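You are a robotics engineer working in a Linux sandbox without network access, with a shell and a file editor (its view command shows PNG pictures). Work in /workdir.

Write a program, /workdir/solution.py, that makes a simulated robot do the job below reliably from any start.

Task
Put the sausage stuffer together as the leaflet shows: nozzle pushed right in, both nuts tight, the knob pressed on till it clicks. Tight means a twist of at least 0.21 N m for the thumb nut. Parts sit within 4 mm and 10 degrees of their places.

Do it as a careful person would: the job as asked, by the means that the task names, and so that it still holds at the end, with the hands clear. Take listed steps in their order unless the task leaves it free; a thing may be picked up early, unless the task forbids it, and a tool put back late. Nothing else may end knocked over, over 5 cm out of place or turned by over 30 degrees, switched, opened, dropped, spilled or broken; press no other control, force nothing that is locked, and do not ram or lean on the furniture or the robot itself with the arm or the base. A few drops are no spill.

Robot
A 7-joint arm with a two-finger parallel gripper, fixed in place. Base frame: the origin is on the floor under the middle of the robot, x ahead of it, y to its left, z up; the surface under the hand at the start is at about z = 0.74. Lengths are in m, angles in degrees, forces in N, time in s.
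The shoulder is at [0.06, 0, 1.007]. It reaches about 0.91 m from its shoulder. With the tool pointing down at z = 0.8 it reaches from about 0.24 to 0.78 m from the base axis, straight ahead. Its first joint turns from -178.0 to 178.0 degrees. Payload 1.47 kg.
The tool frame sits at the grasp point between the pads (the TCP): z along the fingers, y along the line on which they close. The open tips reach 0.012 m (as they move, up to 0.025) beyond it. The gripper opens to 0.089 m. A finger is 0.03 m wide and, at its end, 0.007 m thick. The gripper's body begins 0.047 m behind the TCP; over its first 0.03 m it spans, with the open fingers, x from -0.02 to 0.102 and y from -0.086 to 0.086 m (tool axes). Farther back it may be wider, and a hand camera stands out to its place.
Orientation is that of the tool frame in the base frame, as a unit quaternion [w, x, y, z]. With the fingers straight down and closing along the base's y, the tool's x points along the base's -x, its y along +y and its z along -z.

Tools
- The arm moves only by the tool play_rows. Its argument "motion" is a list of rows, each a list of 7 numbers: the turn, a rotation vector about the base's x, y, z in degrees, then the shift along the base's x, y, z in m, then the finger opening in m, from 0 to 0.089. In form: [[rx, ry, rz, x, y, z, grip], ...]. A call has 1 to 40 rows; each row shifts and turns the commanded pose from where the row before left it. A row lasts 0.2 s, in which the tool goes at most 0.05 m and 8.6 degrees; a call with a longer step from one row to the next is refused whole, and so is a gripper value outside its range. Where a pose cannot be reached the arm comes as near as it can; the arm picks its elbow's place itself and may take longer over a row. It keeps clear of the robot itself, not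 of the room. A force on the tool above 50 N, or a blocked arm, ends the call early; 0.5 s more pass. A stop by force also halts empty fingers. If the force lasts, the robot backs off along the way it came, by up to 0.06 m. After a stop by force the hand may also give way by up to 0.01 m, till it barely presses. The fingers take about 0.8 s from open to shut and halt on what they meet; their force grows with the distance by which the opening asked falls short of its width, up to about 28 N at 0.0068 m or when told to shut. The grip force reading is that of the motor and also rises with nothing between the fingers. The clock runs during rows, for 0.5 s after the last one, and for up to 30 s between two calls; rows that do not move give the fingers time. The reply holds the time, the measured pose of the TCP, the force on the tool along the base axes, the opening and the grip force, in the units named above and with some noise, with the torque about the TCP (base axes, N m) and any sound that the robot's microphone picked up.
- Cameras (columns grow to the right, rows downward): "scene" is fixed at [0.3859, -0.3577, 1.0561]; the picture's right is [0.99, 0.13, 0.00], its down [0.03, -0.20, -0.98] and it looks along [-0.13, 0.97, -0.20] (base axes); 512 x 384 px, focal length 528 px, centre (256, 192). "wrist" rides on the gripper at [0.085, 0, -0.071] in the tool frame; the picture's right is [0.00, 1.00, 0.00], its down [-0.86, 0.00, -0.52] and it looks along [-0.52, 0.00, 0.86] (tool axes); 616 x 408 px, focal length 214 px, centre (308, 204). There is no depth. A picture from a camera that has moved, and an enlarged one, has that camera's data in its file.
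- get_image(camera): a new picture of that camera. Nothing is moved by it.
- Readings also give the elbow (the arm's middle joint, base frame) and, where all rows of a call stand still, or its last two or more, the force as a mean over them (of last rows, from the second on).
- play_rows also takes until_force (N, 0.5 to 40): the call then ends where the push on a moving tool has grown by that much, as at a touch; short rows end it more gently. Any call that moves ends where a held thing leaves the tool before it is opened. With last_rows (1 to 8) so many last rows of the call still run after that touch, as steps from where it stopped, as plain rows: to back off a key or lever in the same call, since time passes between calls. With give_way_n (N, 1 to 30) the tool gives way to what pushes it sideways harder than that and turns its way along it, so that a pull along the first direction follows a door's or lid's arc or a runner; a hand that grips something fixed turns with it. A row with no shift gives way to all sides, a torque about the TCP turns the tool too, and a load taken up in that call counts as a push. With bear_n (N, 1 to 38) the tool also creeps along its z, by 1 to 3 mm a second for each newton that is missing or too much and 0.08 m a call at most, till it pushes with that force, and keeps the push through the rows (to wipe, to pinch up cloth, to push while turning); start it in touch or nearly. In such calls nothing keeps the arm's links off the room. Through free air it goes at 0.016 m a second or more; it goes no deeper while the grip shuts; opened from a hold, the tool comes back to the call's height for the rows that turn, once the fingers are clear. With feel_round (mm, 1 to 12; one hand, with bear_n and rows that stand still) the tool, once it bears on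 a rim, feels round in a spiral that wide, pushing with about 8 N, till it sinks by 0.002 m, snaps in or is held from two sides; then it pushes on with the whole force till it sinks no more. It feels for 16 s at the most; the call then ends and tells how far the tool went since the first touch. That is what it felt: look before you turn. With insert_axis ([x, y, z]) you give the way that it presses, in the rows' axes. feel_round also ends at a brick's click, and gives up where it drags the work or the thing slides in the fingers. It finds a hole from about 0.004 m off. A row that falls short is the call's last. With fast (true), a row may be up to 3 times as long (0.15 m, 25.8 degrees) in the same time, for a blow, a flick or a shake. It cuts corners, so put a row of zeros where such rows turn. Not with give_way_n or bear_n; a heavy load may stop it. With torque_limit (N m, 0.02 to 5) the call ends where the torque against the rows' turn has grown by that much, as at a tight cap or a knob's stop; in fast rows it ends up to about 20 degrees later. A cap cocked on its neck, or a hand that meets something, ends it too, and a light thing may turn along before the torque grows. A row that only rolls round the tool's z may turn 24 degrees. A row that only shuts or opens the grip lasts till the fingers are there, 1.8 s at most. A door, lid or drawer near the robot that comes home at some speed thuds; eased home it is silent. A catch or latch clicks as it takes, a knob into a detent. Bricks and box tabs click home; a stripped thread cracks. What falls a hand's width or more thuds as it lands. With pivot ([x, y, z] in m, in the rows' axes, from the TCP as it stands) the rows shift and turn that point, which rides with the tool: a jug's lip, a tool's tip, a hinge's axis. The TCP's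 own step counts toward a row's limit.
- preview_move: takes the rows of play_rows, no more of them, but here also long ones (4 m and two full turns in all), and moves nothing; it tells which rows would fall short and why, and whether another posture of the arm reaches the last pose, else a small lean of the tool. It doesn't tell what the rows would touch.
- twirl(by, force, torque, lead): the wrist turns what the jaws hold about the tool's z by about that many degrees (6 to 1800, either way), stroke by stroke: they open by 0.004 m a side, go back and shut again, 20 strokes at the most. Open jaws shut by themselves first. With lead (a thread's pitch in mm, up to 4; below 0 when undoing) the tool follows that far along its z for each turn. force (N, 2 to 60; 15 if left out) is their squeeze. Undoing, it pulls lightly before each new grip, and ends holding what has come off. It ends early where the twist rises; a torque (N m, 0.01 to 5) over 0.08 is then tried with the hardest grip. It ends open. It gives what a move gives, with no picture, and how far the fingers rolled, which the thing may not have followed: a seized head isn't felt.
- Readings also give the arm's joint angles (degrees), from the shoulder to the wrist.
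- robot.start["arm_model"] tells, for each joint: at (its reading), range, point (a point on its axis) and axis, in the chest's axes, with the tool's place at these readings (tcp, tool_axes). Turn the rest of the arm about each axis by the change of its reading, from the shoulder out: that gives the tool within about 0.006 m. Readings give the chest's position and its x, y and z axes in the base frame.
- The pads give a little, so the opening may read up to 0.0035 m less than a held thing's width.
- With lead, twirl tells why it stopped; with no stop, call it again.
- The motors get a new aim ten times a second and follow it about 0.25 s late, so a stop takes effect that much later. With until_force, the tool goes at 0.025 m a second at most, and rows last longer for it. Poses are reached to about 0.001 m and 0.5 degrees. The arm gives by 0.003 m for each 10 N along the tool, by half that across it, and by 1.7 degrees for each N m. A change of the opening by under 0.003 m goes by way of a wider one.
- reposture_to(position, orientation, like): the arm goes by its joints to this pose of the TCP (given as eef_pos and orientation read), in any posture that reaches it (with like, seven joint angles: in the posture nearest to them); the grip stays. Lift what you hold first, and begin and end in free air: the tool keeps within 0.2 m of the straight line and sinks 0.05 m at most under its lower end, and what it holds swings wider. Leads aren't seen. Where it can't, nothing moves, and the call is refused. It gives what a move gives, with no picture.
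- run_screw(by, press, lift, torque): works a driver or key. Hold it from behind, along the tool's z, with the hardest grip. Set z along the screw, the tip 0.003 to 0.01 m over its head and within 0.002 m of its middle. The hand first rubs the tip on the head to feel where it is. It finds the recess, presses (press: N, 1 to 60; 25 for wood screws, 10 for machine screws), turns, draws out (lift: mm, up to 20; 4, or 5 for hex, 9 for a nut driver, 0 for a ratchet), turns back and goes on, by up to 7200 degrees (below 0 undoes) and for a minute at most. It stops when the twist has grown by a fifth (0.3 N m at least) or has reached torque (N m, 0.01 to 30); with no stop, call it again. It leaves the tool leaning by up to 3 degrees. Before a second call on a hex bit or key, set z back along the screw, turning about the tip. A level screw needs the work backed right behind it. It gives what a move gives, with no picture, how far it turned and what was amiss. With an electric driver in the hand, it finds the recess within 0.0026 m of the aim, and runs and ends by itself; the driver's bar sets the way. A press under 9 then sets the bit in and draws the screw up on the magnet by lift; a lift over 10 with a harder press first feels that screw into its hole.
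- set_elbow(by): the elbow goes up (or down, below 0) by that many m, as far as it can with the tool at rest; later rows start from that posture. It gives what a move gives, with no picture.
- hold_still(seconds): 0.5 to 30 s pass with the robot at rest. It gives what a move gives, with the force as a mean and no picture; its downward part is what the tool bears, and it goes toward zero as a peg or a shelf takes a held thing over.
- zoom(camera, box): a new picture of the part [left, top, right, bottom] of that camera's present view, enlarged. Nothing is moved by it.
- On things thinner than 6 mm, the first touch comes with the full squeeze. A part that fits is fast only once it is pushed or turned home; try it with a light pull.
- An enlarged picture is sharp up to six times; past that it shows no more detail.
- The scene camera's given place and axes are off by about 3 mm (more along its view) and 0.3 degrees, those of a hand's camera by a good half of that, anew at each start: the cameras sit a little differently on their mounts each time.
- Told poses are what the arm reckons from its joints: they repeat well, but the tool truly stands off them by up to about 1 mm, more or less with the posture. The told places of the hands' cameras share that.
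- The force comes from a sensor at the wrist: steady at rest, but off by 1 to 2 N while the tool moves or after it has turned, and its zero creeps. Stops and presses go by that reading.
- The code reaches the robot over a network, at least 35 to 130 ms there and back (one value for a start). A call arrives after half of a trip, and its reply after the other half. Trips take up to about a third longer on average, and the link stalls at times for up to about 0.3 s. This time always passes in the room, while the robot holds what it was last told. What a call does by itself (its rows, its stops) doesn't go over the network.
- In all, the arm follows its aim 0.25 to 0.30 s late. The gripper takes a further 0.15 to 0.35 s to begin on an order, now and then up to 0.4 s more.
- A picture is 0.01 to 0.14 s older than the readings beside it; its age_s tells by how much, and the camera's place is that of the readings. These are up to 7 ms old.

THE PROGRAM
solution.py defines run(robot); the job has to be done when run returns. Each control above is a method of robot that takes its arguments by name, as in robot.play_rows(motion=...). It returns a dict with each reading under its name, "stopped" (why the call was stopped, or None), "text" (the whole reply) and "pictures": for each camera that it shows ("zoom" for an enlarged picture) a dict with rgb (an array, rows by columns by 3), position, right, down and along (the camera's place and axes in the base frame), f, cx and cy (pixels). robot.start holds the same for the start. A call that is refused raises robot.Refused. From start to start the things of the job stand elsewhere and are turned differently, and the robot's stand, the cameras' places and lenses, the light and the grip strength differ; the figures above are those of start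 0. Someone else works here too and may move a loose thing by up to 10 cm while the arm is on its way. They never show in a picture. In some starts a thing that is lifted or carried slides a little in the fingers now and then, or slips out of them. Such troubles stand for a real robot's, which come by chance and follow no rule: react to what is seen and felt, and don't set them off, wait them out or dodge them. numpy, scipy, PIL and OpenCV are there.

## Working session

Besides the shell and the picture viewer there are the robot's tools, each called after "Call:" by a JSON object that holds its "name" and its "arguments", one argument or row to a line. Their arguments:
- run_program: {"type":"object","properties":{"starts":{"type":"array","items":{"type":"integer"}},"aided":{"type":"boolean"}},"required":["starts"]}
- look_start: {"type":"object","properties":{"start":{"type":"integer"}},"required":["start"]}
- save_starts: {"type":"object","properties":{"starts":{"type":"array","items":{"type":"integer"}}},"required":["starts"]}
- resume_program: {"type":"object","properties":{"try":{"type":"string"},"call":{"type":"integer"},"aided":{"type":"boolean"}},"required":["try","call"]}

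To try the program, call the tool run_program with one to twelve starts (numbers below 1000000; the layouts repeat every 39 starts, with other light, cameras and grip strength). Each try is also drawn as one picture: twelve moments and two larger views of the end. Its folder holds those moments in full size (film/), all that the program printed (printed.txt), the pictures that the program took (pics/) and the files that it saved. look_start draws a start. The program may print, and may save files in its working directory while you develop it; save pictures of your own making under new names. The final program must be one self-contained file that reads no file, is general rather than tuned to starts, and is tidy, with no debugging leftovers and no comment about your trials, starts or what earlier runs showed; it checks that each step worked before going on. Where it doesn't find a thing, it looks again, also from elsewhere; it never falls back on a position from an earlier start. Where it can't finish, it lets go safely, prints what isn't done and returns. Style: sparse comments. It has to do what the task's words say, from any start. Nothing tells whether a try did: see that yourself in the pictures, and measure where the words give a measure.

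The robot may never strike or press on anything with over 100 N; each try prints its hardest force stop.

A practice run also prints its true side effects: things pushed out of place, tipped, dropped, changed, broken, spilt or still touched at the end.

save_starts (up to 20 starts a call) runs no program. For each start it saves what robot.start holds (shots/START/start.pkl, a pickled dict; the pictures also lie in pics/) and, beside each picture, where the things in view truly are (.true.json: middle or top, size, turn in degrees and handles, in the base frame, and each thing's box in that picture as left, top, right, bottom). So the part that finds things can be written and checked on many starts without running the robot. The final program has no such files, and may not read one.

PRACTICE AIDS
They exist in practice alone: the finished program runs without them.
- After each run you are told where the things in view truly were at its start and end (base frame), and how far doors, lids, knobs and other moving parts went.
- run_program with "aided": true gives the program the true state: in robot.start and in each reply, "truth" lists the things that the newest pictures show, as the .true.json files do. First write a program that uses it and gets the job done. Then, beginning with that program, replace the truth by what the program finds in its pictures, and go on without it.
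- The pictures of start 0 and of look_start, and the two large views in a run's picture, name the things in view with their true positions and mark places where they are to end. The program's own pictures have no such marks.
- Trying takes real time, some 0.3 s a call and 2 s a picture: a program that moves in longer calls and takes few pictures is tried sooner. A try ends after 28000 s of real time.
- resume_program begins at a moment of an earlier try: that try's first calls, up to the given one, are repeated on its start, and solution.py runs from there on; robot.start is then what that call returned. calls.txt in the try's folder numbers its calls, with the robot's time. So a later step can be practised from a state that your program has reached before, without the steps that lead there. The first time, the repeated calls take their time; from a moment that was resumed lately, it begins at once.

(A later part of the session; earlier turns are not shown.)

```bash
cd /workdir && cat src/d_bench.py
```

```text
# ---------------------------------------------------------------- what is on the bench

HINT, FOUND, CERTAIN = 0.25, 0.42, 0.68
TILE = 0.08
ON_BENCH = (0, 0, 6, 6 * MM, 6 * MM, 0)
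ANY_WAY = (8, 8, 8, 6 * MM, 6 * MM, 6 * MM)


class Part(Thing):
    """A piece of the stuffer.

    width and held: its size across, and the stretches of its z axis, where the fingers may hold it (mm).
    tilts: the slopes of its z axis on which it can rest, the usual one first.
    spins: the turns about its z axis that look different; bulk: what stays the same through them.
    """

    def __init__(self, name, shape, colour, width=0, held=(), tilts=(0,), spins=(0,), bulk=None, oblong=False):
        super().__init__(name, shape)
        self.bulk = bulk or shape
        self.colour, self.width, self.held = colour, width * MM, np.array(held) * MM
        self.tilts, self.spins, self.oblong = tilts, spins, oblong
        self.grain = np.clip(self.radius / 14, 2.5 * MM, 6 * MM)
        self.seat = None
        self.views, self.missed_grips = [], []

    @property
    def tilt(self):
        return angle_between(self.pose[:3, 2], Z)

    @property
    def resting_tilt(self):
        return min(self.tilts, key=lambda tilt: abs(tilt - self.tilt))

    @property
    def level(self):
        return abs(self.pose[2, 2]) > 0.999

    def rotations(self, tilt):
        if tilt % 180 == 0:
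            azimuths = np.arange(0, 180, 7.5) if self.oblong else [0]
        else:
            azimuths = np.arange(0, 360, 10 if self.radius > 0.03 else 20)
        return [turn(Z * azimuth) @ turn(X * tilt) for azimuth in azimuths]


class Bench:
    """The board and the parts, as last seen."""

    def __init__(self):
        self.board, self.cradle = Thing('board', BOARD), Thing('cradle', CRADLE)
        self.frame = Part('frame', FRAME, RED, spins=(0, 180), oblong=True)
        self.barrel = Part('barrel', BARREL, STEEL, 57.6, [(70, 110), (45, 85)], (0, 90), range(0, 360, 6), TUBE)
        self.nozzle = Part('nozzle', NOZZLE, WHITE, 19, [(34, 64)], (90, 94))
        self.piston = Part('piston', PISTON, WHITE, 12, [(112, 152), (50, 90)], (0, 97))
        self.crossbar = Part('crossbar', CROSSBAR, RED, 30, [(0, 13)], oblong=True)
        self.nuts = [Part(name, NUT, BLACK, 30, [(7.5, 18)], (0, 90, 47, 180)) for name in ('first nut', 'second nut')]
        self.ring = Part('stop ring', RING, YELLOW, 24, [(0, 18)], (0, 90))
        self.knob = Part('knob', KNOB, WHITE, 42, [(18, 28)], (0, 57, 180, 90))
        self.parts = [self.frame, self.crossbar, self.barrel, self.piston, self.nozzle, self.knob, self.ring, *self.nuts]

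    def others(self, *skipped):
        return [part for part in (*self.parts, self.cradle) if part.pose is not None and part not in skipped]

    def loose(self, *skipped):
        return [part for part in self.parts[1:] if part.pose is not None and not part.seat and part not in skipped]

    def built(self):
        return [part for part in self.parts if part.seat]

    def support(self, points, margin=0, base=True):
        """The height of the table, the board or the frame's base under each point."""
        height = np.full(points.shape[:-1], TABLE_TOP)
        for slab, size in ((self.board, (0.44, 0.15)), (self.frame, (0.09, 0.05)))[:1 + base]:
            if slab.pose is not None:
                height += 14 * MM * (abs(apply(inverse(slab.pose), points)[..., :2]) < np.add(size, margin)).all(-1)
        return height

    def ground(self, points, margin=0):
        """Like support, but with the leaflet that leans behind the board."""
        x, y, _ = np.moveaxis(apply(inverse(self.board.pose), points), -1, 0)
        leaflet = np.minimum(TABLE_TOP + 1.4 * (y + margin - 0.165), 1.01) * (abs(x) < 0.3 + margin)
        return np.maximum(self.support(points, margin), leaflet)

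    def rise(self, bodies, obstacles, aside, under):
        """How far the bodies must go up to stand clear above the ground and the obstacles."""
        points = np.concatenate([body.points for body in bodies])
        need = (self.ground(points, min(aside, under)) + under - points[:, 2]).max()
        cloud = np.concatenate([points[:0]] + [thing.points for thing in obstacles])
        cloud = cloud[((cloud > points.min(0) - aside - 0.03) & (cloud < points.max(0) + [aside, aside, 1])).all(1)]
        solids = np.concatenate([body.solids for body in bodies])
        margins = aside * np.hypot(solids[..., :1], solids[..., 1:2]) + under * abs(solids[..., 2:3])
        enter, leave = crossing(solids, cloud, Z, margins)
        return np.max(-enter[enter < leave], initial=need)

    def find_board(self, views):
        """Finds the board as the rectangle of its size that takes in the most blue."""
        cell, count = 0.01, 240
        x, y = (np.indices((count, count))[::-1] - count // 2) * cell
        spots = np.c_[x.ravel(), y.ravel(), np.full(x.size, BOARD_TOP)]
        blue, seen = np.zeros((2, len(spots)), bool)
        for view in views:
            shown = view.shows(spots, [])
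            blue |= shown & (view.read(1, View.BINS + BLUE, spots) > 0.8)
            seen |= shown
        evidence = (1.3 * blue - 0.3 * seen).reshape(x.shape)
        best = 0.08 / cell ** 2, None
        for angle in range(0, 180, 2):
            rotation = cv2.getRotationMatrix2D((count // 2, count // 2), angle, 1)
            merit = cv2.boxFilter(cv2.warpAffine(evidence, rotation, x.shape), -1, (89, 31), normalize=False)
            _, top, _, corner = cv2.minMaxLoc(merit)
            if top > best[0]:
                best = top, turn(Z * angle) @ shift([*(np.array(corner) - count // 2) * cell, BOARD_TOP])
        if best[1] is None:
            return False
        self.board.pose = best[1] @ turn(Z * 180 * (best[1][:3, 1] @ best[1][:3, 3] < 0))
        fit(self.board, views, self.others(), (0, 0, 3, 0.03, 0.03, 0), (30 * MM, 15 * MM, 6 * MM, 3 * MM))
        return True

    def tiles(self, part, views):
        """The middles of the squares of the bench that show the part's colour, the likeliest first."""
        count = round(TILE / (4 * MM))
        x, y = np.meshgrid((np.arange(13 * count) + 0.5) / count - 6.5, (np.arange(5 * count) + 0.5) / count - 2.5)
        height = 0.07 if part.colour == STEEL else 0.014
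        spots = apply(self.board.pose, np.c_[x.ravel() * TILE, y.ravel() * TILE, np.full(x.size, height)])
        total, seen_by = np.zeros(len(spots)), np.full(len(spots), 0.2)
        others = [other for other in self.others(part) if other is not self.cradle and other.colour == part.colour]
        for view in views:
            seen = np.concatenate([view.shows(row, others) for row in np.array_split(spots, len(x))])
            level = view.level(4 * MM, np.linalg.norm(view.eye - self.board.centre))
            colour = view.read(level, View.BINS + part.colour, spots)
            total += seen * (ramp(colour, 0.6, 1) if part.colour == STEEL else colour)
            seen_by += seen
        share = cv2.blur((total / seen_by).reshape(x.shape), (3, 3))
        size = int(np.sort(np.ptp(part.shape.points, axis=0))[1] / (4 * MM)) + 4
        merit = share - 0.7 * cv2.morphologyEx(share, cv2.MORPH_OPEN, np.ones((size, size)))
        merit = merit.reshape(5, count, 13, count).max((1, 3)).ravel()
        middles = spots.reshape(5, count, 13, count, 3).mean((1, 3)).reshape(-1, 3)
        return [middles[i] for i in np.argsort(-merit) if merit[i] > 0.1]

    def score(self, part, views, pose=None, grain=1.5 * MM):
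        scores, share = likeness(part.shape, part.pose if pose is None else pose, views, self.others(part), grain)
        return scores[0], share

    def sharpen(self, part, views, level):
        """Fits a roughly placed part to the pictures; level keeps it standing on what is under it."""
        others = self.others(part)
        slack = ON_BENCH if level else ANY_WAY
        bulk = Thing(part.name, part.bulk, part.pose)
        fit(bulk, views, others, slack, (2 * part.grain, part.grain, 1.5 * MM))
        poses = [bulk.pose @ turn(Z * spin) for spin in part.spins]
        part.pose = max(poses, key=lambda pose: len(poses) > 1 and
                        likeness(part.shape, pose, views, others, 1.5 * MM, most=600)[0][0])
        fit(part, views, others, slack)

    def overlaps(self, part):
        points = thin(part.points, 200)
        for other in self.others(part):
            if np.linalg.norm(other.centre - part.centre) < other.radius + part.radius:
                depth = (other.solids[..., :3] @ points.T + other.solids[..., 3:]).max(1).min(0)
                if (depth < 1 * MM).mean() > 0.35:
                    return True
        return False

    def on_board(self, part):
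        return np.allclose(self.support(part.points, base=part is not self.frame), BOARD_TOP)

    def plausible(self, part):
        """Whether the part, as placed, rests on something and clear of the others."""
        x, y, _ = apply(inverse(self.board.pose), part.centre)
        sunk = (self.support(part.points, -4 * MM, part is not self.frame) - part.points[:, 2]).max()
        return abs(x) < 0.5 and -0.175 < y < 0.19 and abs(sunk) < 8 * MM and not self.overlaps(part)

    def match(self, part, views, spot, span, tilts):
        """The best score and pose for the part in a square round the spot, resting at one of the tilts."""
        steps = np.linspace(-span / 2, span / 2, int(span / part.grain) + 2)
        spots = spot + np.array([(x, y, 0) for x in steps for y in steps]) @ self.board.pose[:3, :3].T
        spots[:, 2] = self.support(spots, base=part is not self.frame)
        spot = spots.mean(0)
        views = [view for view in views if view.shows(thin(spots, 20), []).any()]
        others, guesses, found = self.others(part), [], [(0, None)]
        for tilt in tilts:
            for rotation in part.rotations(tilt):
                pose = rotation @ shift(-part.bulk.bounds[0])
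                pose = shift(spot - Z * apply(pose, part.bulk.edges[:, 0])[:, 2].min()) @ pose
                scores, _ = likeness(part.bulk, pose, views, others, part.grain, spots - spot, 50)
                peaks = scores == cv2.dilate(scores.reshape(len(steps), -1), np.ones((3, 3))).ravel()
                guesses += [(scores[i], tilt, shift(spots[i] - spot) @ pose) for i in np.nonzero(peaks & (scores > HINT))[0]]
        guesses.sort(key=lambda guess: -guess[0])
        for rough, tilt, pose in [guess for tilt in tilts for guess in [g for g in guesses if g[1] == tilt][:3]]:
            if rough > 0.7 * guesses[0][0]:
                part.pose = pose
                self.sharpen(part, views, tilt % 180 == 0)
                if self.plausible(part):
                    score, share = self.score(part, views)
                    odd = int(tilt != part.tilts[0]) + int(not self.on_board(part))
                    found.append((score * ramp(share, 0.15, 0.6) - 0.05 * odd, part.pose))
        part.pose = None
        return max(found, key=lambda entry: entry[0])

    def search(self, part, views):
        """Scores and poses at which the pictures may show the part, the best first."""
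        part.pose = None
        spots, found = self.tiles(part, views), [(0, None)]
        for tilt, enough in zip(part.tilts, (CERTAIN, FOUND, FOUND, FOUND)):
            for spot in spots:
                if max(score for score, _ in found) < enough:
                    found.append(self.match(part, views, spot, TILE, (tilt,)))
        return sorted((entry for entry in found if entry[0] > HINT), key=lambda entry: -entry[0])
```

```bash
cd /workdir && cat src/e_plan.py
```

```text
# ---------------------------------------------------------------- planning

CRUISE, CLEAR = 0.975, 1.06
LEANS = (0, 10, -10, 20, -20, 30, -30, 45, -45, 60, -60)
ANY_TURN = tuple(range(0, 360, 15))


class Seat(NamedTuple):
    """Where a part goes: its pose on a base, how deep it slides in along its z, and equally good turns."""
    base: Thing
    offset: np.ndarray
    depth: float = 0
    turns: tuple = ANY_TURN

    @property
    def pose(self):
        return self.base.pose @ self.offset

    @property
    def way(self):
        return self.pose[:3, 2] if self.depth else Z

    def turned(self, spin):
        return self._replace(offset=turn(Z * spin, self.offset[:3, 3]) @ self.offset, turns=(0,))


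class Plan(NamedTuple):
    pick: np.ndarray
    place: np.ndarray
    seat: Seat
    opening: float


def facing(pose):
    """The bearing of a standing part's x axis or of a lying part's z axis."""
    return np.where(abs(pose[..., 2, 2]) > 0.95, bearing(pose[..., :3, 0]), bearing(pose[..., :3, 2]))


def raised(pose, by):
    return shift(Z * by) @ pose


class Planner:
    """Chooses grips and routes that keep the hand and its load clear of everything on the bench."""

    def __init__(self, bench):
        self.bench = bench

    def route(self, start, goal, opening, load=None, hold=None, lowest=0):
        """Tool poses from start to goal, no higher than need be; None if the arm cannot do it."""
        ends = station(start), station(goal)
        sweep = ends[1] - ends[0]
        length = np.linalg.norm(difference(start, goal)[1][:2])
        count = int(max(length / 0.02, abs(sweep[1] + sweep[3]) / 8, abs(sweep[4]) / 6)) + 2
        stations = np.linspace(*ends, count)
        obstacles = self.bench.others(load)
        short = length < 0.012 and abs(sweep[1] + sweep[3]) < 8 and abs(sweep[4]) < 8
        most_strain = max(1, posture(start)[1] + 0.05)
        for margin, floor in ((0.028, lowest), (0.028, 0), (0.014, 0), (0.007, 0)):
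            heights = np.maximum(min(ends[0][2], ends[1][2]), floor) + np.zeros(count)
            for i, pose in enumerate(at_station(stations)):
                bodies = [hand_at(pose, opening)] + ([Thing('load', load.shape, pose @ hold)] if load else [])
                heights[i] = max(heights[i], pose[2, 3] + self.bench.rise(bodies, obstacles, margin, margin))
            apart = abs(np.arange(count)[:, None] - np.arange(count))
            heights = (heights - 0.025 * np.maximum(apart - 1, 0)).max(1)
            heights = np.minimum(np.maximum.accumulate(heights), np.maximum.accumulate(heights[::-1])[::-1])
            poses = at_station(np.c_[stations[:, :2], heights, stations[:, 3:]])
            if short or posture(poses)[1].max() < most_strain:
                return [goal] if short else [*poses, goal]
        return None

    def home(self, pose, hang=0):
        """An easy upright pose high over the given one, with room under it for a load that hangs that far."""
        return self.lookout(pose[:3, 3], CLEAR + hang, np.clip(station(pose)[3], -100, 100))

    def hover(self, part, pick, opening):
        """The pose over the pick with the finger tips just above the part."""
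        return raised(pick, part.points[:, 2].max() + 0.02 - hand_at(pick, opening).points[:, 2].min())

    def grips(self, part, tilt):
        """Ways to take the part that let it be set down at the tilt.

        Each is a tool pose, the tool's lean at the other end, how far the part will drop there, and a cost.
        """
        axis, upright = part.pose[:3, 2], abs(part.pose[2, 2]) > 0.95
        azimuths = ANY_TURN if upright and not part.oblong else facing(part.pose) + np.array([0, 180])
        alongs = (0,) if upright or part is self.bench.nozzle else np.array([0, 5, -5, 10, -10]) * MM
        corners = hand_shape(round(part.width / MM)).edges[:, 0]
        reach = finger_reach(part.width)
        for held, azimuth in product(part.held[:1] if upright else part.held, azimuths):
            line = apply(part.pose, np.outer(np.linspace(*held, 12), Z))
            slope = np.degrees(np.arctan2(axis @ heading(azimuth), axis[2]))
            for swung, lean in product({round(wrap(slope - tilt), 3), round(wrap(slope + tilt), 3)}, LEANS):
                righting = abs(swung) > 15
                if abs(lean + swung) > 64 or abs(lean) > 45 and not righting:
                    continue
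                new_up = Z @ turn(heading(azimuth - 90) * swung)[:3, :3]
                for along, drop in product(alongs, (0, 5 * MM)[:1 + righting]):
                    pose = tool_pose(line.mean(0) + axis * along, azimuth, lean) @ shift(Z * (0.02 - reach))
                    if righting:
                        low = (part.points @ new_up).min() - (apply(pose, corners) @ new_up).min()
                        pose = shift(new_up * max(low + 2 * MM - drop, 0)) @ pose
                    points = apply(pose, corners)
                    pose = raised(pose, max((self.bench.ground(points, 2 * MM) + 2.5 * MM - points[:, 2]).max(), 0))
                    x, _, z = apply(inverse(pose), line).T
                    covered = ((abs(x) < 0.014) & (z < reach - 1.5 * MM)).mean() * np.ptp(held)
                    off_balance = abs(held.mean() - part.held[-1].mean())
                    if covered > 4.5 * MM:
                        yield (pose, lean + swung, drop,
                               2 * ramp(covered, 10 * MM, 4 * MM) + 20 * (abs(along) + off_balance) + 100 * drop)

    def room(self, tools, width, obstacles, load=None):
        """The cost of how near the open hand comes to the obstacles, and the opening to use."""
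        for cost, spare, margin in ((0, 20, 12), (0.5, 16, 7), (1.5, 10, 3)):
            opening = min(width + spare * MM, WIDE_OPEN)
            if all(self.bench.rise([hand_at(tool, opening)], obstacles, margin * MM, 0.5 * MM) <= 0 for tool in tools) \
                    and (load is None or self.bench.rise([hand_at(tools[0], opening)], [load], MM, 0.5 * MM) <= 0):
                return cost, opening
        return np.inf, None

    def plan(self, part, seats, tool):
        """The best way to bring the part to one of the seats, or None. tool: where the hand is now."""
        grips = seats and list(self.grips(part, angle_between(seats[0].pose[:3, 2], Z)))
        if not grips:
            return None
        picks, leans, drops, costs = (np.array(column) for column in zip(*grips))
        holds = inverse(picks) @ part.pose
        hovers = np.array([self.hover(part, pick, part.width) for pick in picks])
        strain = np.maximum(posture(picks)[1], posture(hovers)[1])
        costs = costs + np.where(strain < 1, 2 * strain ** 2, np.inf) + 0.03 * (abs(station(picks)[:, 4]) + abs(leans))
        costs += 0.001 * (abs(station(picks)[:, 3] - station(tool)[3]) + 1.5 * abs(station(picks)[:, 3]))
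        costs -= 0.7 * (turn_between(hovers, tool) < 6) * (np.linalg.norm((hovers - tool)[:, :3, 3], axis=1) < 0.01)
        costs += sum(3 * (turn_between(picks, missed) < 35) for missed in part.missed_grips)
        if part is self.bench.barrel:
            costs += 2 * ramp(angle_between(picks[:, :3, 0] * [1, 1, 0], -part.pose[:3, 1]), 90, 150)

        spots = [seat.turned(spin) for seat in seats for spin in seat.turns]
        targets = np.array([spot.pose for spot in spots])
        azimuths = facing(targets) - facing(tool_pose(np.zeros(3), 0, leans) @ holds)[:, None]
        places = tool_pose(np.zeros(3), azimuths, leans[:, None])
        places[..., :3, 3] = targets[:, :3, 3] - (places @ holds[:, None])[..., :3, 3]
        places[..., 2, 3] += drops[:, None]
        entries = places.copy()
        entries[..., :3, 3] += seats[0].way * (seats[0].depth + 0.015)
        strain = np.maximum(posture(places)[1], posture(entries)[1])
        costs = costs[:, None] + np.where(strain < 1, 2 * strain ** 2, np.inf)
        costs += 0.001 * (abs(station(places)[..., 3] - station(picks)[:, 3:4]) + abs(station(places)[..., 3]))
        costs += np.linalg.norm(targets[:, :3, 3] - part.centre, axis=1)

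        obstacles = self.bench.others(part)
        loose = self.bench.loose(part) if seats[0].depth else obstacles
        at_pick, best, best_cost, tests, routes = {}, None, np.inf, 0, 0
        for i, j in zip(*np.unravel_index(np.argsort(costs, axis=None), costs.shape)):
            if costs[i, j] >= best_cost or tests > 500 or routes > 25:
                break
            if i not in at_pick:
                at_pick[i] = self.room([picks[i]], part.width, obstacles, part)
                if at_pick[i][1] and not self.route(self.home(hovers[i]), hovers[i], at_pick[i][1]):
                    at_pick[i] = np.inf, None
            cost, opening = costs[i, j] + at_pick[i][0], at_pick[i][1]
            if cost >= best_cost:
                continue
            tests += 1
            cost += self.room([places[i, j], entries[i, j]], part.width, obstacles)[0]
            loads = [Thing('load', part.shape, pose @ holds[i]) for pose in (places[i, j], entries[i, j])]
            if cost >= best_cost or self.bench.rise(loads, loose, 8 * MM, -2 * MM) > 0:
                continue
            routes += 1
            if self.route(picks[i], entries[i, j], part.width, part, holds[i]):
                best, best_cost = Plan(picks[i], places[i, j], spots[j], opening), cost
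        return best

    def feasible(self, part, seats, tool, cleared):
        """Whether there would be a plan with the cleared parts out of the way."""
        poses = [other.pose for other in cleared]
        for other in cleared:
            other.pose = None
        plan = self.plan(part, seats, tool)
        for other, pose in zip(cleared, poses):
            other.pose = pose
        return plan is not None

    def corridor(self):
        """Points along the way by which the nozzle comes in."""
        return apply(self.bench.frame.pose, np.outer(np.linspace(0.05, 0.165, 12), -Y))

    def parking(self, part, tilt, avoid=()):
        """Free seats on the board for the part at the given tilt."""
        board, rotation = self.bench.board, turn(X * tilt)
        outline = apply(rotation, part.shape.points)
        extent = np.hypot(outline[:, 0], outline[:, 1]).max() if tilt == 0 or part.radius < 0.04 else 0.06
        taken = np.concatenate([self.corridor(), *(thing.points[::3] for thing in (*self.bench.others(part), *avoid))])
        choices = []
        for x in np.arange(-0.39, 0.4, 0.03):
            for y in np.arange(-0.09, 0.1, 0.03):
                spot = apply(board.pose, np.array([x, y, 0]))
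                gap = np.linalg.norm((taken - spot)[:, :2], axis=1).min() - extent
                radius = np.linalg.norm((spot - SHOULDER)[:2])
                if gap > 0.02 and abs(y) + extent < 0.15:
                    cost = np.linalg.norm(spot - part.centre) + 8 * max(0.07 - gap, 0) + 3 * max(abs(radius - 0.45) - 0.09, 0)
                    choices.append((cost, x, y))
        return [Seat(board, shift([x, y, -outline[:, 2].min()]) @ rotation) for _, x, y in sorted(choices)[:12:2]]

    def stages(self, part, seats, tool):
        """Seats on the board from which the part, left the way up that it is, can be brought to the seats."""
        now, found = part.pose, []
        for seat, spin in product(self.parking(part, part.resting_tilt)[:3], range(0, 360, 30)):
            part.pose = seat.turned(spin).pose
            if len(found) < 8 and self.feasible(part, seats, tool, self.bench.loose(part)):
                found.append(seat.turned(spin))
        part.pose = now
        return found

    def within_grasp(self, part, obstacles):
        return any(posture(pose)[1] < 1 and self.room([pose], part.width, obstacles)[0] < 1
                   for pose, *_ in self.grips(part, part.resting_tilt))

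    def lookout(self, point, height, side, lean=0):
        """A pose over the point, or as near to that as the arm comes with ease."""
        radius, direction = station(tool_pose(point, 0))[:2]
        height = max([height] + [thing.points[:, 2].max() + 0.045 for thing in self.bench.others()])
        detours = sorted(np.arange(-0.4, 0.3, 0.02), key=abs)
        poses = at_station(np.array([(radius + detour, direction, height, side, lean) for detour in detours]))
        return poses[np.argmax(posture(poses)[1] < 0.6)]
```

```bash
cd /workdir && cat src/f_job.py; cat src/z_dev.py; cat e7.py
```

```text
# ---------------------------------------------------------------- the job

TIGHTENING = 0.3
THREAD_PITCH = 1.25
TWIRL_SIDE = 120


class Job:
    def __init__(self, robot):
        self.arm, self.bench = Arm(robot), Bench()
        self.planner = Planner(self.bench)
        self.load = None        # the part in the fingers
        self.hold = None        # its pose in the tool frame
        self.imprint = None     # how it looked when it was gripped
        self.frame_lost = True

    # ------------------------------------------------------------ moving

    def route(self, start, goal):
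        load = self.load
        return self.planner.route(start, goal, load.width if load else self.arm.opening, load, self.hold,
                                  0 if load else CRUISE)

    def home(self, pose):
        return self.planner.home(pose, apply(self.hold, self.load.shape.points)[:, 2].max() if self.load else 0)

    def go(self, goal):
        """Takes the hand toward goal, straight or else high over everything; True if it arrived."""
        arm = self.arm
        legs = [self.route(arm.aim, goal)]
        if None in legs:
            stops = arm.aim, self.home(arm.aim), self.home(goal), goal
            legs = [self.route(*ends) for ends in zip(stops, stops[1:])]
        if None in legs:
            raise Upset('there is no free way')
        arm.follow(sum(legs, []), 0.03 if self.load else 0.045, rest=1)
        return np.linalg.norm(difference(arm.pose, goal)[1]) < 6 * MM

    def travel(self, goal):
        """Goes to goal. If the elbow has wandered to the side, it is first brought back up in free air."""
        arm = self.arm
        if (self.load or abs(arm.reading['joint angles'][2]) < 75) and self.go(goal):
            return
        home = self.home(arm.aim)
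        self.go(home)
        arm.repose(home)
        if not self.go(goal):
            raise Upset('the hand did not arrive')

    def withdraw(self):
        """Sets down what the fingers still hold, opens them a little and goes straight up."""
        arm = self.arm
        if self.load:
            self.load.pose = self.load = None
            with suppress(Upset):
                arm.feel(Z * (TABLE_TOP - arm.aim[2, 3]))
        if arm.opening == 0:
            with suppress(Upset):
                arm.grip(arm.width + 0.012)
        with suppress(Upset):
            rises = np.arange(0, CLEAR - arm.aim[2, 3], 0.005)
            arm.nudge(Z * max((rise for rise in rises if posture(raised(arm.aim, rise))[1] < 1), default=0), 0.02)

    # ------------------------------------------------------------ looking

    def views_round(self, points, margin, sides):
        """Pictures of the points from above, with the camera on each of these sides."""
        arm, views = self.arm, []
        for side in sorted(sides, reverse=bool(station(arm.aim)[3] > 0)):
            self.travel(self.planner.lookout(np.reshape(points, (-1, 3)).mean(0), CRUISE, side))
            if arm.opening < WIDE_OPEN:
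                arm.grip(WIDE_OPEN)
            views.append(arm.look(points, margin))
        return views

    def overlook(self, x, height, turned):
        """Takes the camera over the board, x from its middle."""
        board = self.bench.board.pose
        spot = apply(board, np.array([x, -0.04, 0]))
        side = wrap(bearing(board[:3, 1]) - bearing(spot - SHOULDER))
        self.travel(self.planner.lookout(spot, height, np.clip(side + turned, -130, 130), 15))

    def find_board(self):
        arm = self.arm
        arm.repose(self.planner.lookout(arm.pose[:3, 3], 1.08, 0))
        views = [arm.wrist_view, arm.scene_view]
        for direction in (0, 60, -60):
            if self.bench.find_board(views):
                return
            arm.repose(self.planner.lookout(SHOULDER + heading(direction) * 0.45, 1.12, 0, 15))
            views.append(arm.look())
        if not self.bench.find_board(views):
            raise Failure('the board is not to be seen')

    def find_frame(self):
        """Finds the frame and, while it is bare, calibrates the hand's camera on it."""
        bench, frame = self.bench, self.bench.frame
        for part in (frame, *bench.built()):
            part.pose = None
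        for x in (0, -0.15, 0.15):
            self.overlook(x, 1.05, 0)
            views = [self.arm.look()]
            bench.find_board(views)
            found = bench.search(frame, views)
            if found and found[0][0] > FOUND:
                break
        else:
            raise Failure('the frame is not to be seen')
        frame.pose = found[0][1]
        views = self.views_round(frame.points, 0, (-110, 0, 110))
        bench.sharpen(frame, views, True)
        fit(frame, views, [], ON_BENCH, COARSE, calibrate=not bench.built())
        for part in bench.built():
            part.pose = part.seat.pose
        self.frame_lost = bench.score(frame, views)[0] < FOUND
        report(frame, f'found {bench.score(frame, views)[0]:.2f} mount {np.round(views[0].mount[:3, 3] * 1000, 1)}')
        if self.frame_lost:
            raise Upset('the frame is not where it was')

    def locate(self, wary):
        """Searches the bench, from more and more sides, for whatever is lost."""
        arm, bench = self.arm, self.bench
        if bench.board.pose is None:
            self.find_board()
        if self.frame_lost:
            self.find_frame()
        for height, turned, stops in ((1.05, 0, (0.25, 0, -0.25)), (1.0, 70, (-0.3, -0.1, 0.1, 0.3)),
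                                      (1.0, -70, (0.3, 0.1, -0.1, -0.3))):
            if all(part.pose is not None for part in bench.parts):
                return
            views = []
            for x in stops:
                self.overlook(x, height, turned)
                corners = [(x + dx, dy, dz) for dx in (-0.22, 0.22) for dy in (-0.19, 0.16) for dz in (0, 0.08)]
                views.append(arm.look(apply(bench.board.pose, np.array(corners))))
            fit(bench.board, views, bench.others(), (0, 0, 1, 0.01, 0.01, 0), COARSE)
            for part in bench.parts:
                if part.pose is None:
                    self.identify(part, views, wary or part is bench.barrel)
            if bench.cradle.pose is None and bench.nozzle.pose is not None:
                nozzle = bench.nozzle.pose
                bench.cradle.pose = shift(nozzle[:3, 3]) @ turn(Z * (facing(nozzle) + 90)) @ turn(X * 90)
        lost = [part.name for part in bench.parts if part.pose is None]
        if lost:
            raise Failure('not to be seen: ' + ', '.join(lost))

    def identify(self, part, views, wary):
        for score, pose in self.bench.search(part, views)[:4]:
            part.pose, part.views = pose, []
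            report(part, f'candidate {score:.2f}')
            as_usual = abs(part.tilt - part.tilts[0]) < 5 and self.bench.on_board(part)
            if as_usual and score > 0.55 and not wary or self.study(part):
                return

    def study(self, part):
        """Works out from two sides how the part lies; False if it is not there."""
        bench, centre = self.bench, part.centre
        part.views = self.views_round(centre, part.radius + 0.02, (-80, 80))
        score, part.pose = bench.match(part, part.views, centre, 8 * part.grain, (*part.tilts, 68, 112))
        if part.pose is not None and part.level:
            flat, flat_score = part.pose, bench.score(part, part.views)[0]
            fit(part, part.views, bench.others(part), ANY_WAY, COARSE)
            gain = bench.score(part, part.views)[0] - flat_score
            log('   free fit', round(gain, 2), round(part.tilt, 1))
            score, part.pose = (score + gain, part.pose) if gain > 0.08 and not part.level else (score, flat)
        report(part, f'studied {score:.2f}')
        if score < FOUND:
            part.pose = None
        return part.pose is not None

    def refit(self, part):
        """Corrects a loose part's pose by a close picture."""
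        bench, before = self.bench, part.pose
        view = self.arm.look(part.points, 4 * MM)
        fit(part, [view] if part.level else [*part.views, view], bench.others(part),
            ON_BENCH if part.level else ANY_WAY, COARSE)
        moved = np.linalg.norm(part.centre - apply(before, part.middle))
        report(part, f'refit {bench.score(part, [view])[0]:.2f} moved {moved * 1000:.1f}')
        if bench.score(part, [view])[0] < np.interp(moved / MM, (2, 6, 8), (HINT, FOUND, 1)) and not self.study(part):
            raise Upset(f'the {part.name} is not where it was')

    def check_surroundings(self, part):
        """Makes sure that the things round the part still stand where they were seen."""
        bench, view = self.bench, self.arm.look()
        for other in (bench.frame, *bench.loose(part)):
            score, share = bench.score(other, [view], grain=4 * MM)
            if np.linalg.norm(other.centre - part.centre) < 0.25 and share > 0.6 and score < HINT:
                log('   missing', other.name, round(score, 2), round(share, 2))
                self.frame_lost = other is bench.frame
                if self.frame_lost or not self.study(other):
                    raise Upset(f'the {other.name} is not where it was')

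    def refit_assembly(self, views):
        """Corrects the pose of all that is built so far."""
        bench, frame = self.bench, self.bench.frame
        if bench.score(frame, views)[1] < 0.1:
            return
        fit(frame, views, bench.others(), (0, 0, 2, 3 * MM, 3 * MM, 0),
            riders=[part for part in bench.built() if part is not bench.nozzle])
        score, share = bench.score(frame, views)
        report(frame, f'assembly {score:.2f} {share:.2f}')
        if share > 0.4 and score < HINT:
            self.frame_lost = True
            raise Upset('the frame is not where it was')

    def look_at_load(self):
        self.load.pose = self.arm.pose @ self.hold
        return self.arm.look(self.load.points, 0.012)

    def check_hold(self):
        """Follows the part if it has slid in the fingers."""
        arm, load = self.arm, self.load
        if arm.width < load.width - 6 * MM:
            raise Slip(f'the {load.name} is out of the fingers')
        view = self.look_at_load()
        load.pose = self.imprint.track(load.pose, view)
        log('   hold', load.name, round(self.imprint.support(load.pose, view), 2), *[np.round(v * k, 1) for v, k in zip(difference(self.hold, inverse(arm.pose) @ load.pose), (1, 1000))])
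        report(load, 'held')
        self.hold = inverse(arm.pose) @ load.pose

    # ------------------------------------------------------------ handling

    def choose(self, part, seats):
        """A plan to bring the part to a seat, after moving aside what stands in the way."""
        planner, tool = self.planner, self.arm.aim
        chosen = planner.plan(part, seats, tool)
        blockers = sorted(self.bench.loose(part), key=lambda other: -np.linalg.norm(other.centre - part.centre))
        if not chosen and planner.feasible(part, seats, tool, blockers):
            for other in list(blockers):
                if planner.feasible(part, seats, tool, [blocker for blocker in blockers if blocker is not other]):
                    blockers.remove(other)
            for other in blockers:
                self.park(other, [part])
            chosen = planner.plan(part, seats, tool)
        if not chosen:
            part.pose = None
            raise Upset(f'the {part.name} cannot be reached')
        return chosen

    def take(self, part, seats):
        """Grips the part in a way that suits one of the seats, and returns that seat."""
        arm, planner = self.arm, self.planner
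        plan = self.choose(part, seats)
        for approach in range(4):
            arm.opening = min(arm.opening, plan.opening)
            self.travel(planner.hover(part, plan.pick, plan.opening))
            if arm.opening < plan.opening:
                arm.grip(plan.opening)
            self.refit(part)
            if approach == 0:
                self.check_surroundings(part)
            plan = self.choose(part, seats)
            hover = planner.hover(part, plan.pick, plan.opening)
            spin, slide = difference(arm.aim, hover)
            if np.linalg.norm(slide) < 0.01 and np.linalg.norm(spin) < 8:
                break
        else:
            raise Upset(f'the {part.name} does not keep still')
        arm.opening = plan.opening
        arm.follow([hover], 0.015, rest=2)
        part.missed_grips.append(plan.pick)
        if arm.feel(difference(hover, plan.pick)[1]) and arm.pose[2, 3] > plan.pick[2, 3] + 2 * MM:
            part.pose = None
            raise Upset(f'the fingers met something on the way to the {part.name}')
        arm.grip(0)
        if abs(arm.width - part.width) > 4 * MM:
            part.pose = None
            raise Upset(f'the fingers missed the {part.name}')
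        self.load, self.hold = part, self.centred(part, inverse(arm.pose) @ part.pose)
        part.views, part.missed_grips = [], []
        self.imprint = Imprint(part, self.look_at_load())
        report(part, f'gripped, {len(self.imprint.rows)} edges')
        return plan.seat

    @staticmethod
    def centred(part, hold):
        """The part's pose in the tool frame once the pads have squared it up."""
        middle = Z * np.clip(apply(inverse(hold), Z * 0.01)[2], part.held.min(), part.held.max())
        for axis in (2, 0)[:1 + part.oblong]:
            squared = swing(hold[:3, axis], hold[:3, axis] * [1, 0, 1])
            hold = shift(apply(hold, middle)) @ squared @ shift(-apply(hold, middle)) @ hold
        return shift(-Y * apply(hold, middle)[1]) @ hold

    def entry(self, seat, gap):
        """The tool pose with the load that far before the seat's mouth."""
        return shift(seat.way * (seat.depth + gap)) @ seat.pose @ inverse(self.hold)

    def offset(self, seat):
        return difference(seat.pose, self.arm.pose @ self.hold)[1]

    def shortfall(self, seat):
        return self.offset(seat) @ seat.way

    def over(self, seat):
        return np.linalg.norm(np.cross(self.offset(seat), seat.way)) < 8 * MM

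    def lift(self, seat):
        """Takes the load up a little or, if it is at the seat, squares it up and draws it back."""
        arm, load = self.arm, self.load
        if not self.over(seat):
            return arm.nudge(Z * 0.03, 0.008)
        pose = arm.pose @ self.hold
        squared = swing(pose[:3, 2], seat.pose[:3, 2])[:3, :3] @ pose[:3, :3]
        cocked = np.radians(angle_between(pose[:3, 2], seat.pose[:3, 2]))
        if seat.depth and 0.03 < cocked < 0.4:
            pose[:3, :3], pose[:3, 3] = squared, pose[:3, 3] + seat.way * cocked * np.hypot(*load.shape.points.T[:2]).max()
            arm.follow([pose @ inverse(self.hold)], 0.001, until_force=2 * TOUCH)
        if arm.feel(seat.way * max(seat.depth + 0.015 - self.shortfall(seat), 0.005), 2 * TOUCH):
            raise Jam(f'the {load.name} is stuck')

    def slide_in(self, seat):
        """Pushes the load toward its seat, feeling round for the way in wherever it catches."""
        arm, caught = self.arm, np.inf
        while True:
            arm.feel(-seat.way * (self.shortfall(seat) + 6 * MM), stride=0.002 if seat.way[2] > 0.9 else 0.001)
            log('   short', self.load.name, round(self.shortfall(seat) * 1000, 1))
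            if not seat.depth or not 2.5 * MM < self.shortfall(seat) < caught - 2 * MM:
                return
            caught = self.shortfall(seat)
            arm.play(np.zeros((2, 6)), bear_n=10, feel_round=3, insert_axis=(-seat.way).tolist())

    def insert(self, seat):
        """Brings the load to the seat and puts it in."""
        arm, bench = self.arm, self.bench
        self.travel(self.entry(seat, 0.015))
        for _ in range(3):
            self.check_hold()
            if seat.depth:
                views = [arm.look(apply(seat.pose, Z * seat.depth), max(self.load.radius, 0.05))]
                self.refit_assembly(views)
                if seat.base is not bench.frame:
                    fit(seat.base, views, bench.others(), (0, 0, 0, 0.5 * MM, 0.5 * MM, 0), FINE[1:])
                report(seat.base, 'as base')
            arm.place_exactly(self.entry(seat, 0.004 if seat.depth else 0.01))
            self.slide_in(seat)
            if self.shortfall(seat) > 2.5 * MM:
                self.check_hold()
            if self.shortfall(seat) < (3 * MM if seat.depth else 8 * MM):
                return
            self.lift(seat)
        raise Upset(f'the {self.load.name} does not go in')

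    def release(self):
        arm, part, others = self.arm, self.load, self.bench.others(self.load)
        part.pose, self.load = arm.pose @ self.hold, None
        arm.grip(self.planner.room([arm.pose], part.width, others)[1] or part.width + 0.01)
        top = max(thing.points[:, 2].max() for thing in (part, *others)
                  if np.linalg.norm((thing.centre - part.centre)[:2]) < 0.01)
        arm.nudge(Z * (top + 0.015 - arm.hand.points[:, 2].min()))

    def carry(self, part, seats):
        """Moves the part to one of the seats and returns that seat. If it cannot, it puts the part back."""
        seat, board = self.take(part, seats), self.bench.board
        origin = Seat(board, inverse(board.pose) @ part.pose)
        try:
            self.lift(seat)
            self.check_hold()
            self.insert(seat)
        except Slip:
            part.pose = self.load = None
            if not seat.depth or not self.over(seat):
                raise
            self.withdraw()
            part.pose = seat.pose
            return seat
        except Jam as jam:
            print(f'letting go: {jam}')
        except Upset:
            self.lift(seat)
            self.insert(origin)
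            self.release()
            self.settle(part, origin)
            raise
        self.release()
        return seat

    def bring(self, part, seats):
        """Carries the part to a seat, by way of another spot if no one grip will do."""
        if not self.planner.feasible(part, seats, self.arm.aim, self.bench.loose(part)):
            self.settle(part, self.carry(part, self.planner.stages(part, seats, self.arm.aim)))
        return self.carry(part, seats)

    def settle(self, part, seat):
        """Sees how a part that was set down on the board has come to rest."""
        part.pose = seat.pose
        if part.level and part is not self.bench.barrel:
            self.refit(part)
        elif not self.study(part):
            raise Upset(f'the {part.name} is not where it was put')

    def park(self, part, avoid=()):
        self.settle(part, self.carry(part, self.planner.parking(part, part.resting_tilt, avoid)))

    def make_room(self, part, seat):
        """Moves away the parts that could not be taken any more with this one in its seat."""
        bench = self.bench
        built = [*bench.others(*bench.loose()), Thing(part.name, part.shape, seat.pose)]
        for other in bench.loose(part):
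            if np.linalg.norm(other.centre - bench.frame.centre) < 0.22 and not self.planner.within_grasp(other, built):
                self.park(other)

    # ------------------------------------------------------------ the steps

    def verify(self, part, seat):
        """Checks from two sides that the part sits in its seat, and counts it as built in."""
        bench = self.bench
        views = part.views = self.views_round(part.points, 0.02, (-110, 110))
        self.refit_assembly(views)
        others, shifts = bench.others(part), np.outer(np.arange(-4 * MM, seat.depth + 4 * MM, MM), seat.way)
        scores, _ = likeness(part.shape, seat.pose, views, others, 1.5 * MM, shifts, 300)
        guesses = [Thing(part.name, part.shape, pose) for pose in (part.pose, shift(shifts[scores.argmax()]) @ seat.pose)]
        for guess in guesses:
            fit(guess, views, others, ANY_WAY, COARSE)
        part.pose = max((guess.pose for guess in guesses), key=lambda pose: bench.score(part, views, pose)[0])
        spin, slide = difference(seat.pose, part.pose)
        log('   verify', part.name, np.round(spin, 1), np.round(slide * 1000, 1), round(bench.score(part, views)[0], 2))
        report(part, 'verified')
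        if bench.score(part, views)[0] < 0.8 * FOUND:
            part.pose = part.seat = None
            raise Upset(f'the {part.name} is not to be seen in its place')
        if slide @ seat.way > 2.5 * MM or angle_between(part.pose[:3, 2], seat.way) > 8 \
                or part is bench.barrel and abs(spin[2]) > 2.5:
            raise Upset(f'the {part.name} does not sit right')
        if seat.way[2] > 0.9:
            part.pose = seat.pose
            fit(part, views, others, (0, 0, 4, 2 * MM, 2 * MM, 0))
            report(part, 'seated')
        part.seat = seat

    def install(self, part, seat):
        self.make_room(part, seat)
        for tilt, beyond in ((90, 120), (0, 10)):
            if part.tilts[0] == 0 and part.tilt > beyond:
                self.settle(part, self.bring(part, self.planner.parking(part, tilt)))
        self.verify(part, self.bring(part, [seat]))

    def screw_on(self, nut, x):
        arm, frame = self.arm, self.bench.frame
        if not nut.seat:
            self.install(nut, Seat(frame, shift([x, 0, 146 * MM]), 7 * MM))
        spot = apply(frame.pose, np.array([x, 0, 170 * MM]))
        arm.opening = nut.width + 0.014
        self.travel(tool_pose(spot + Z * 0.035, bearing(spot - SHOULDER) + TWIRL_SIDE))
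        if arm.feel(-Z * 0.035):
            raise Upset(f'the fingers met something on the way to the {nut.name}')
        for _ in range(6):
            arm.call('twirl', by=1800, force=15, torque=TIGHTENING, lead=THREAD_PITCH)
            tight = 'rose to the torque' in arm.reading['text']
            arm.unwind(np.r_[arm.pose[:2, 3], spot[2]], TWIRL_SIDE)
            if tight:
                break
        arm.nudge(Z * 0.04)
        self.verify(nut, Seat(frame, shift([x, 0, 138 * MM]), 15 * MM))
        if not tight:
            raise Upset(f'the {nut.name} does not come tight')

    def press_on(self, knob):
        arm = self.arm
        if not knob.seat:
            arm.clicked = False
            self.install(knob, Seat(self.bench.piston, shift(Z * 157 * MM), 10 * MM))
        for force in (15, 25, 35):
            if not arm.clicked:
                top = apply(knob.pose, Z * 34 * MM)
                self.travel(tool_pose(top + Z * 0.045, bearing(top - SHOULDER)))
                arm.grip(0)
                arm.feel(-Z * 0.04, force, 0.001)
                arm.nudge(Z * 0.03)
        if not arm.clicked:
            raise Failure('the knob does not click')

    def steps(self):
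        bench = self.bench
        frame, barrel, piston = bench.frame, bench.barrel, bench.piston
        return [
            ('barrel in the frame', self.install, barrel, Seat(frame, shift(Z * 14 * MM), 14 * MM, (0,))),
            ('nozzle pushed in', self.install, bench.nozzle, Seat(barrel, OUTLET @ shift(Z * 33.5 * MM), 18 * MM, (0,))),
            ('piston in the barrel', self.install, piston, Seat(barrel, shift(Z * 4 * MM), 106 * MM)),
            ('crossbar on the posts', self.install, bench.crossbar, Seat(frame, shift(Z * 125 * MM), 60 * MM, (0, 180))),
            ('first nut tight', self.screw_on, bench.nuts[0], POST_X),
            ('second nut tight', self.screw_on, bench.nuts[1], -POST_X),
            ('stop ring on the rod', self.install, bench.ring, Seat(piston, shift(Z * 120 * MM), 47 * MM)),
            ('knob clicked on', self.press_on, bench.knob),
        ]

    def attempt(self, step, *arguments):
        for tries in range(6):
            try:
                self.locate(wary=tries > 0)
                return step(*arguments)
            except Upset as upset:
                print(f'trying again: {upset}')
                self.withdraw()
        raise Failure('a step went wrong too often')


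def run(robot):
    job = Job(robot)
    steps = job.steps()
    try:
        while steps:
            log('STEP', steps[0][0])
            job.attempt(*steps[0][1:])
            steps.pop(0)
        print('The stuffer is put together.')
    except (Failure, robot.Refused) as reason:
        print(f'Stopped: {reason}. Not done: ' + ', '.join(step[0] for step in steps))
    job.withdraw()


# ======== development hooks (not part of the final program)
import pickle as _pk, time as _tm, sys as _sys
from PIL import Image as _Im
_LOG = open('log.txt', 'w', buffering=1)
def log(*a): print(*a, file=_LOG)
_N = [0]; _T0 = _tm.time(); _TRUTH = {}
def _note_truth(r):
    for t in r.get('truth') or []: pass
    if r.get('truth'): _TRUTH['now'] = r['truth']
class _Robot:
    def __init__(s, r):
        s.r = r; s.Refused = r.Refused; s.start = r.start; s.last = r.start; s.n = 0
        _note_truth(r.start)
    def __getattr__(s, name):
        def f(**k):
            r = getattr(s.r, name)(**k); s.n += 1; _note_truth(r)
            fr = _sys._getframe(1); names = []
            while fr and len(names) < 12:
                names.append(fr.f_code.co_name); fr = fr.f_back
            who = '<'.join([n for n in names if n not in ('call', 'play', '<genexpr>', 'follow', '<listcomp>', 'run', '_run', '<module>', '_run_code', '_run_module_as_main')][:3])
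            if name in ('get_image', 'zoom'):
                p = list(r['pictures'].values())[-1] if name == 'get_image' else r['pictures']['zoom']
                _pk.dump(dict(pic=p, pos=s.last['eef_pos'], quat=s.last['orientation'], grip=s.last['grip_width'], truth=r.get('truth'), camera=k['camera'], who=who, mount=_JOB[0].arm.wrist_view.mount.copy()), open(f'v{s.n:03d}.pkl', 'wb'))
                log(f'  #{s.n} pic {k["camera"]} f={p["f"]:.0f} {who}')
            elif 'eef_pos' in r:
                s.last = r
                extra = [l for l in r['text'].split('\n') if l.split(':')[0] not in ('time_s', 'eef_pos', 'orientation', 'contact_force', 'moment', 'grip_width', 'grip_force', 'joint angles', 'elbow', 'chest position', 'chest axes', "joints allow a turn about the tool's z of", 'mean force', 'stops so far') and l != r['stopped'] and l]
                log(f'  #{s.n} {who} t={r["time_s"]:.0f}/{_tm.time()-_T0:.0f} p={r["eef_pos"]} F={r["contact_force"]} g={r["grip_width"]} q={[round(x) for x in r["joint angles"]]}', (r['stopped'] or '')[:70], *extra)
            return r
        return f
_JOB = []
_init = Job.__init__
def _init2(self, robot): _JOB.append(self); _init(self, robot)
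Job.__init__ = _init2
_run = run
def run(robot):
    _run(_Robot(robot))
def report(part, tag):
    if part.pose is None: return log(f'   @ {part.name} {tag} none')
    tr = [t for t in _TRUTH.get('now', []) if t['name'].split()[-1] == part.name.split()[-1]]
    msg = f'   @ {part.name} {tag} c={np.round(part.centre * 1000, 1)} tilt={part.tilt:.1f} yaw={bearing(part.pose[:3, 0]):.1f}'
    if tr:
        t = min(tr, key=lambda t: np.linalg.norm(t['centre'] - part.centre))
        msg += f" ERR={np.round((part.centre - t['centre']) * 1000, 1)} true tilt={t['tilt']} yaw={t['yaw']}"
    log(msg)


# ======== drop test: lets each listed part go once on its way, skips the twirls
import os as _os, random as _rnd
_START = int(re.findall(r'start(\d+)', _os.getcwd())[-1]) if re.findall(r'start(\d+)', _os.getcwd()) else 0
_RNG = _rnd.Random(_START)
_DROPS = {'barrel', 'nozzle', 'piston', 'crossbar', 'first nut', 'stop ring', 'knob'}
_insert = Job.insert
def _insert2(self, seat):
    load, arm = self.load, self.arm
    if seat.depth and load.name in _DROPS:
        _DROPS.discard(load.name)
        poses = self.route(arm.aim, self.entry(seat, 0.015))
        if poses:
            k = max(1, int(len(poses) * _RNG.uniform(0.15, 0.8)))
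            arm.follow(poses[:k], 0.03)
            print('DROP', load.name, np.round(arm.pose[:3, 3], 3))
            log('DROP', load.name)
            arm.opening = min(load.width + 0.02, WIDE_OPEN)
            arm.follow(poses[k:k + 2], 0.03, rest=3)
            raise Slip('test drop')
    return _insert(self, seat)
Job.insert = _insert2
def _screw(self, nut, x):
    if not nut.seat:
        self.install(nut, Seat(self.bench.frame, shift([x, 0, 146 * MM]), 7 * MM))
Job.screw_on = _screw
```

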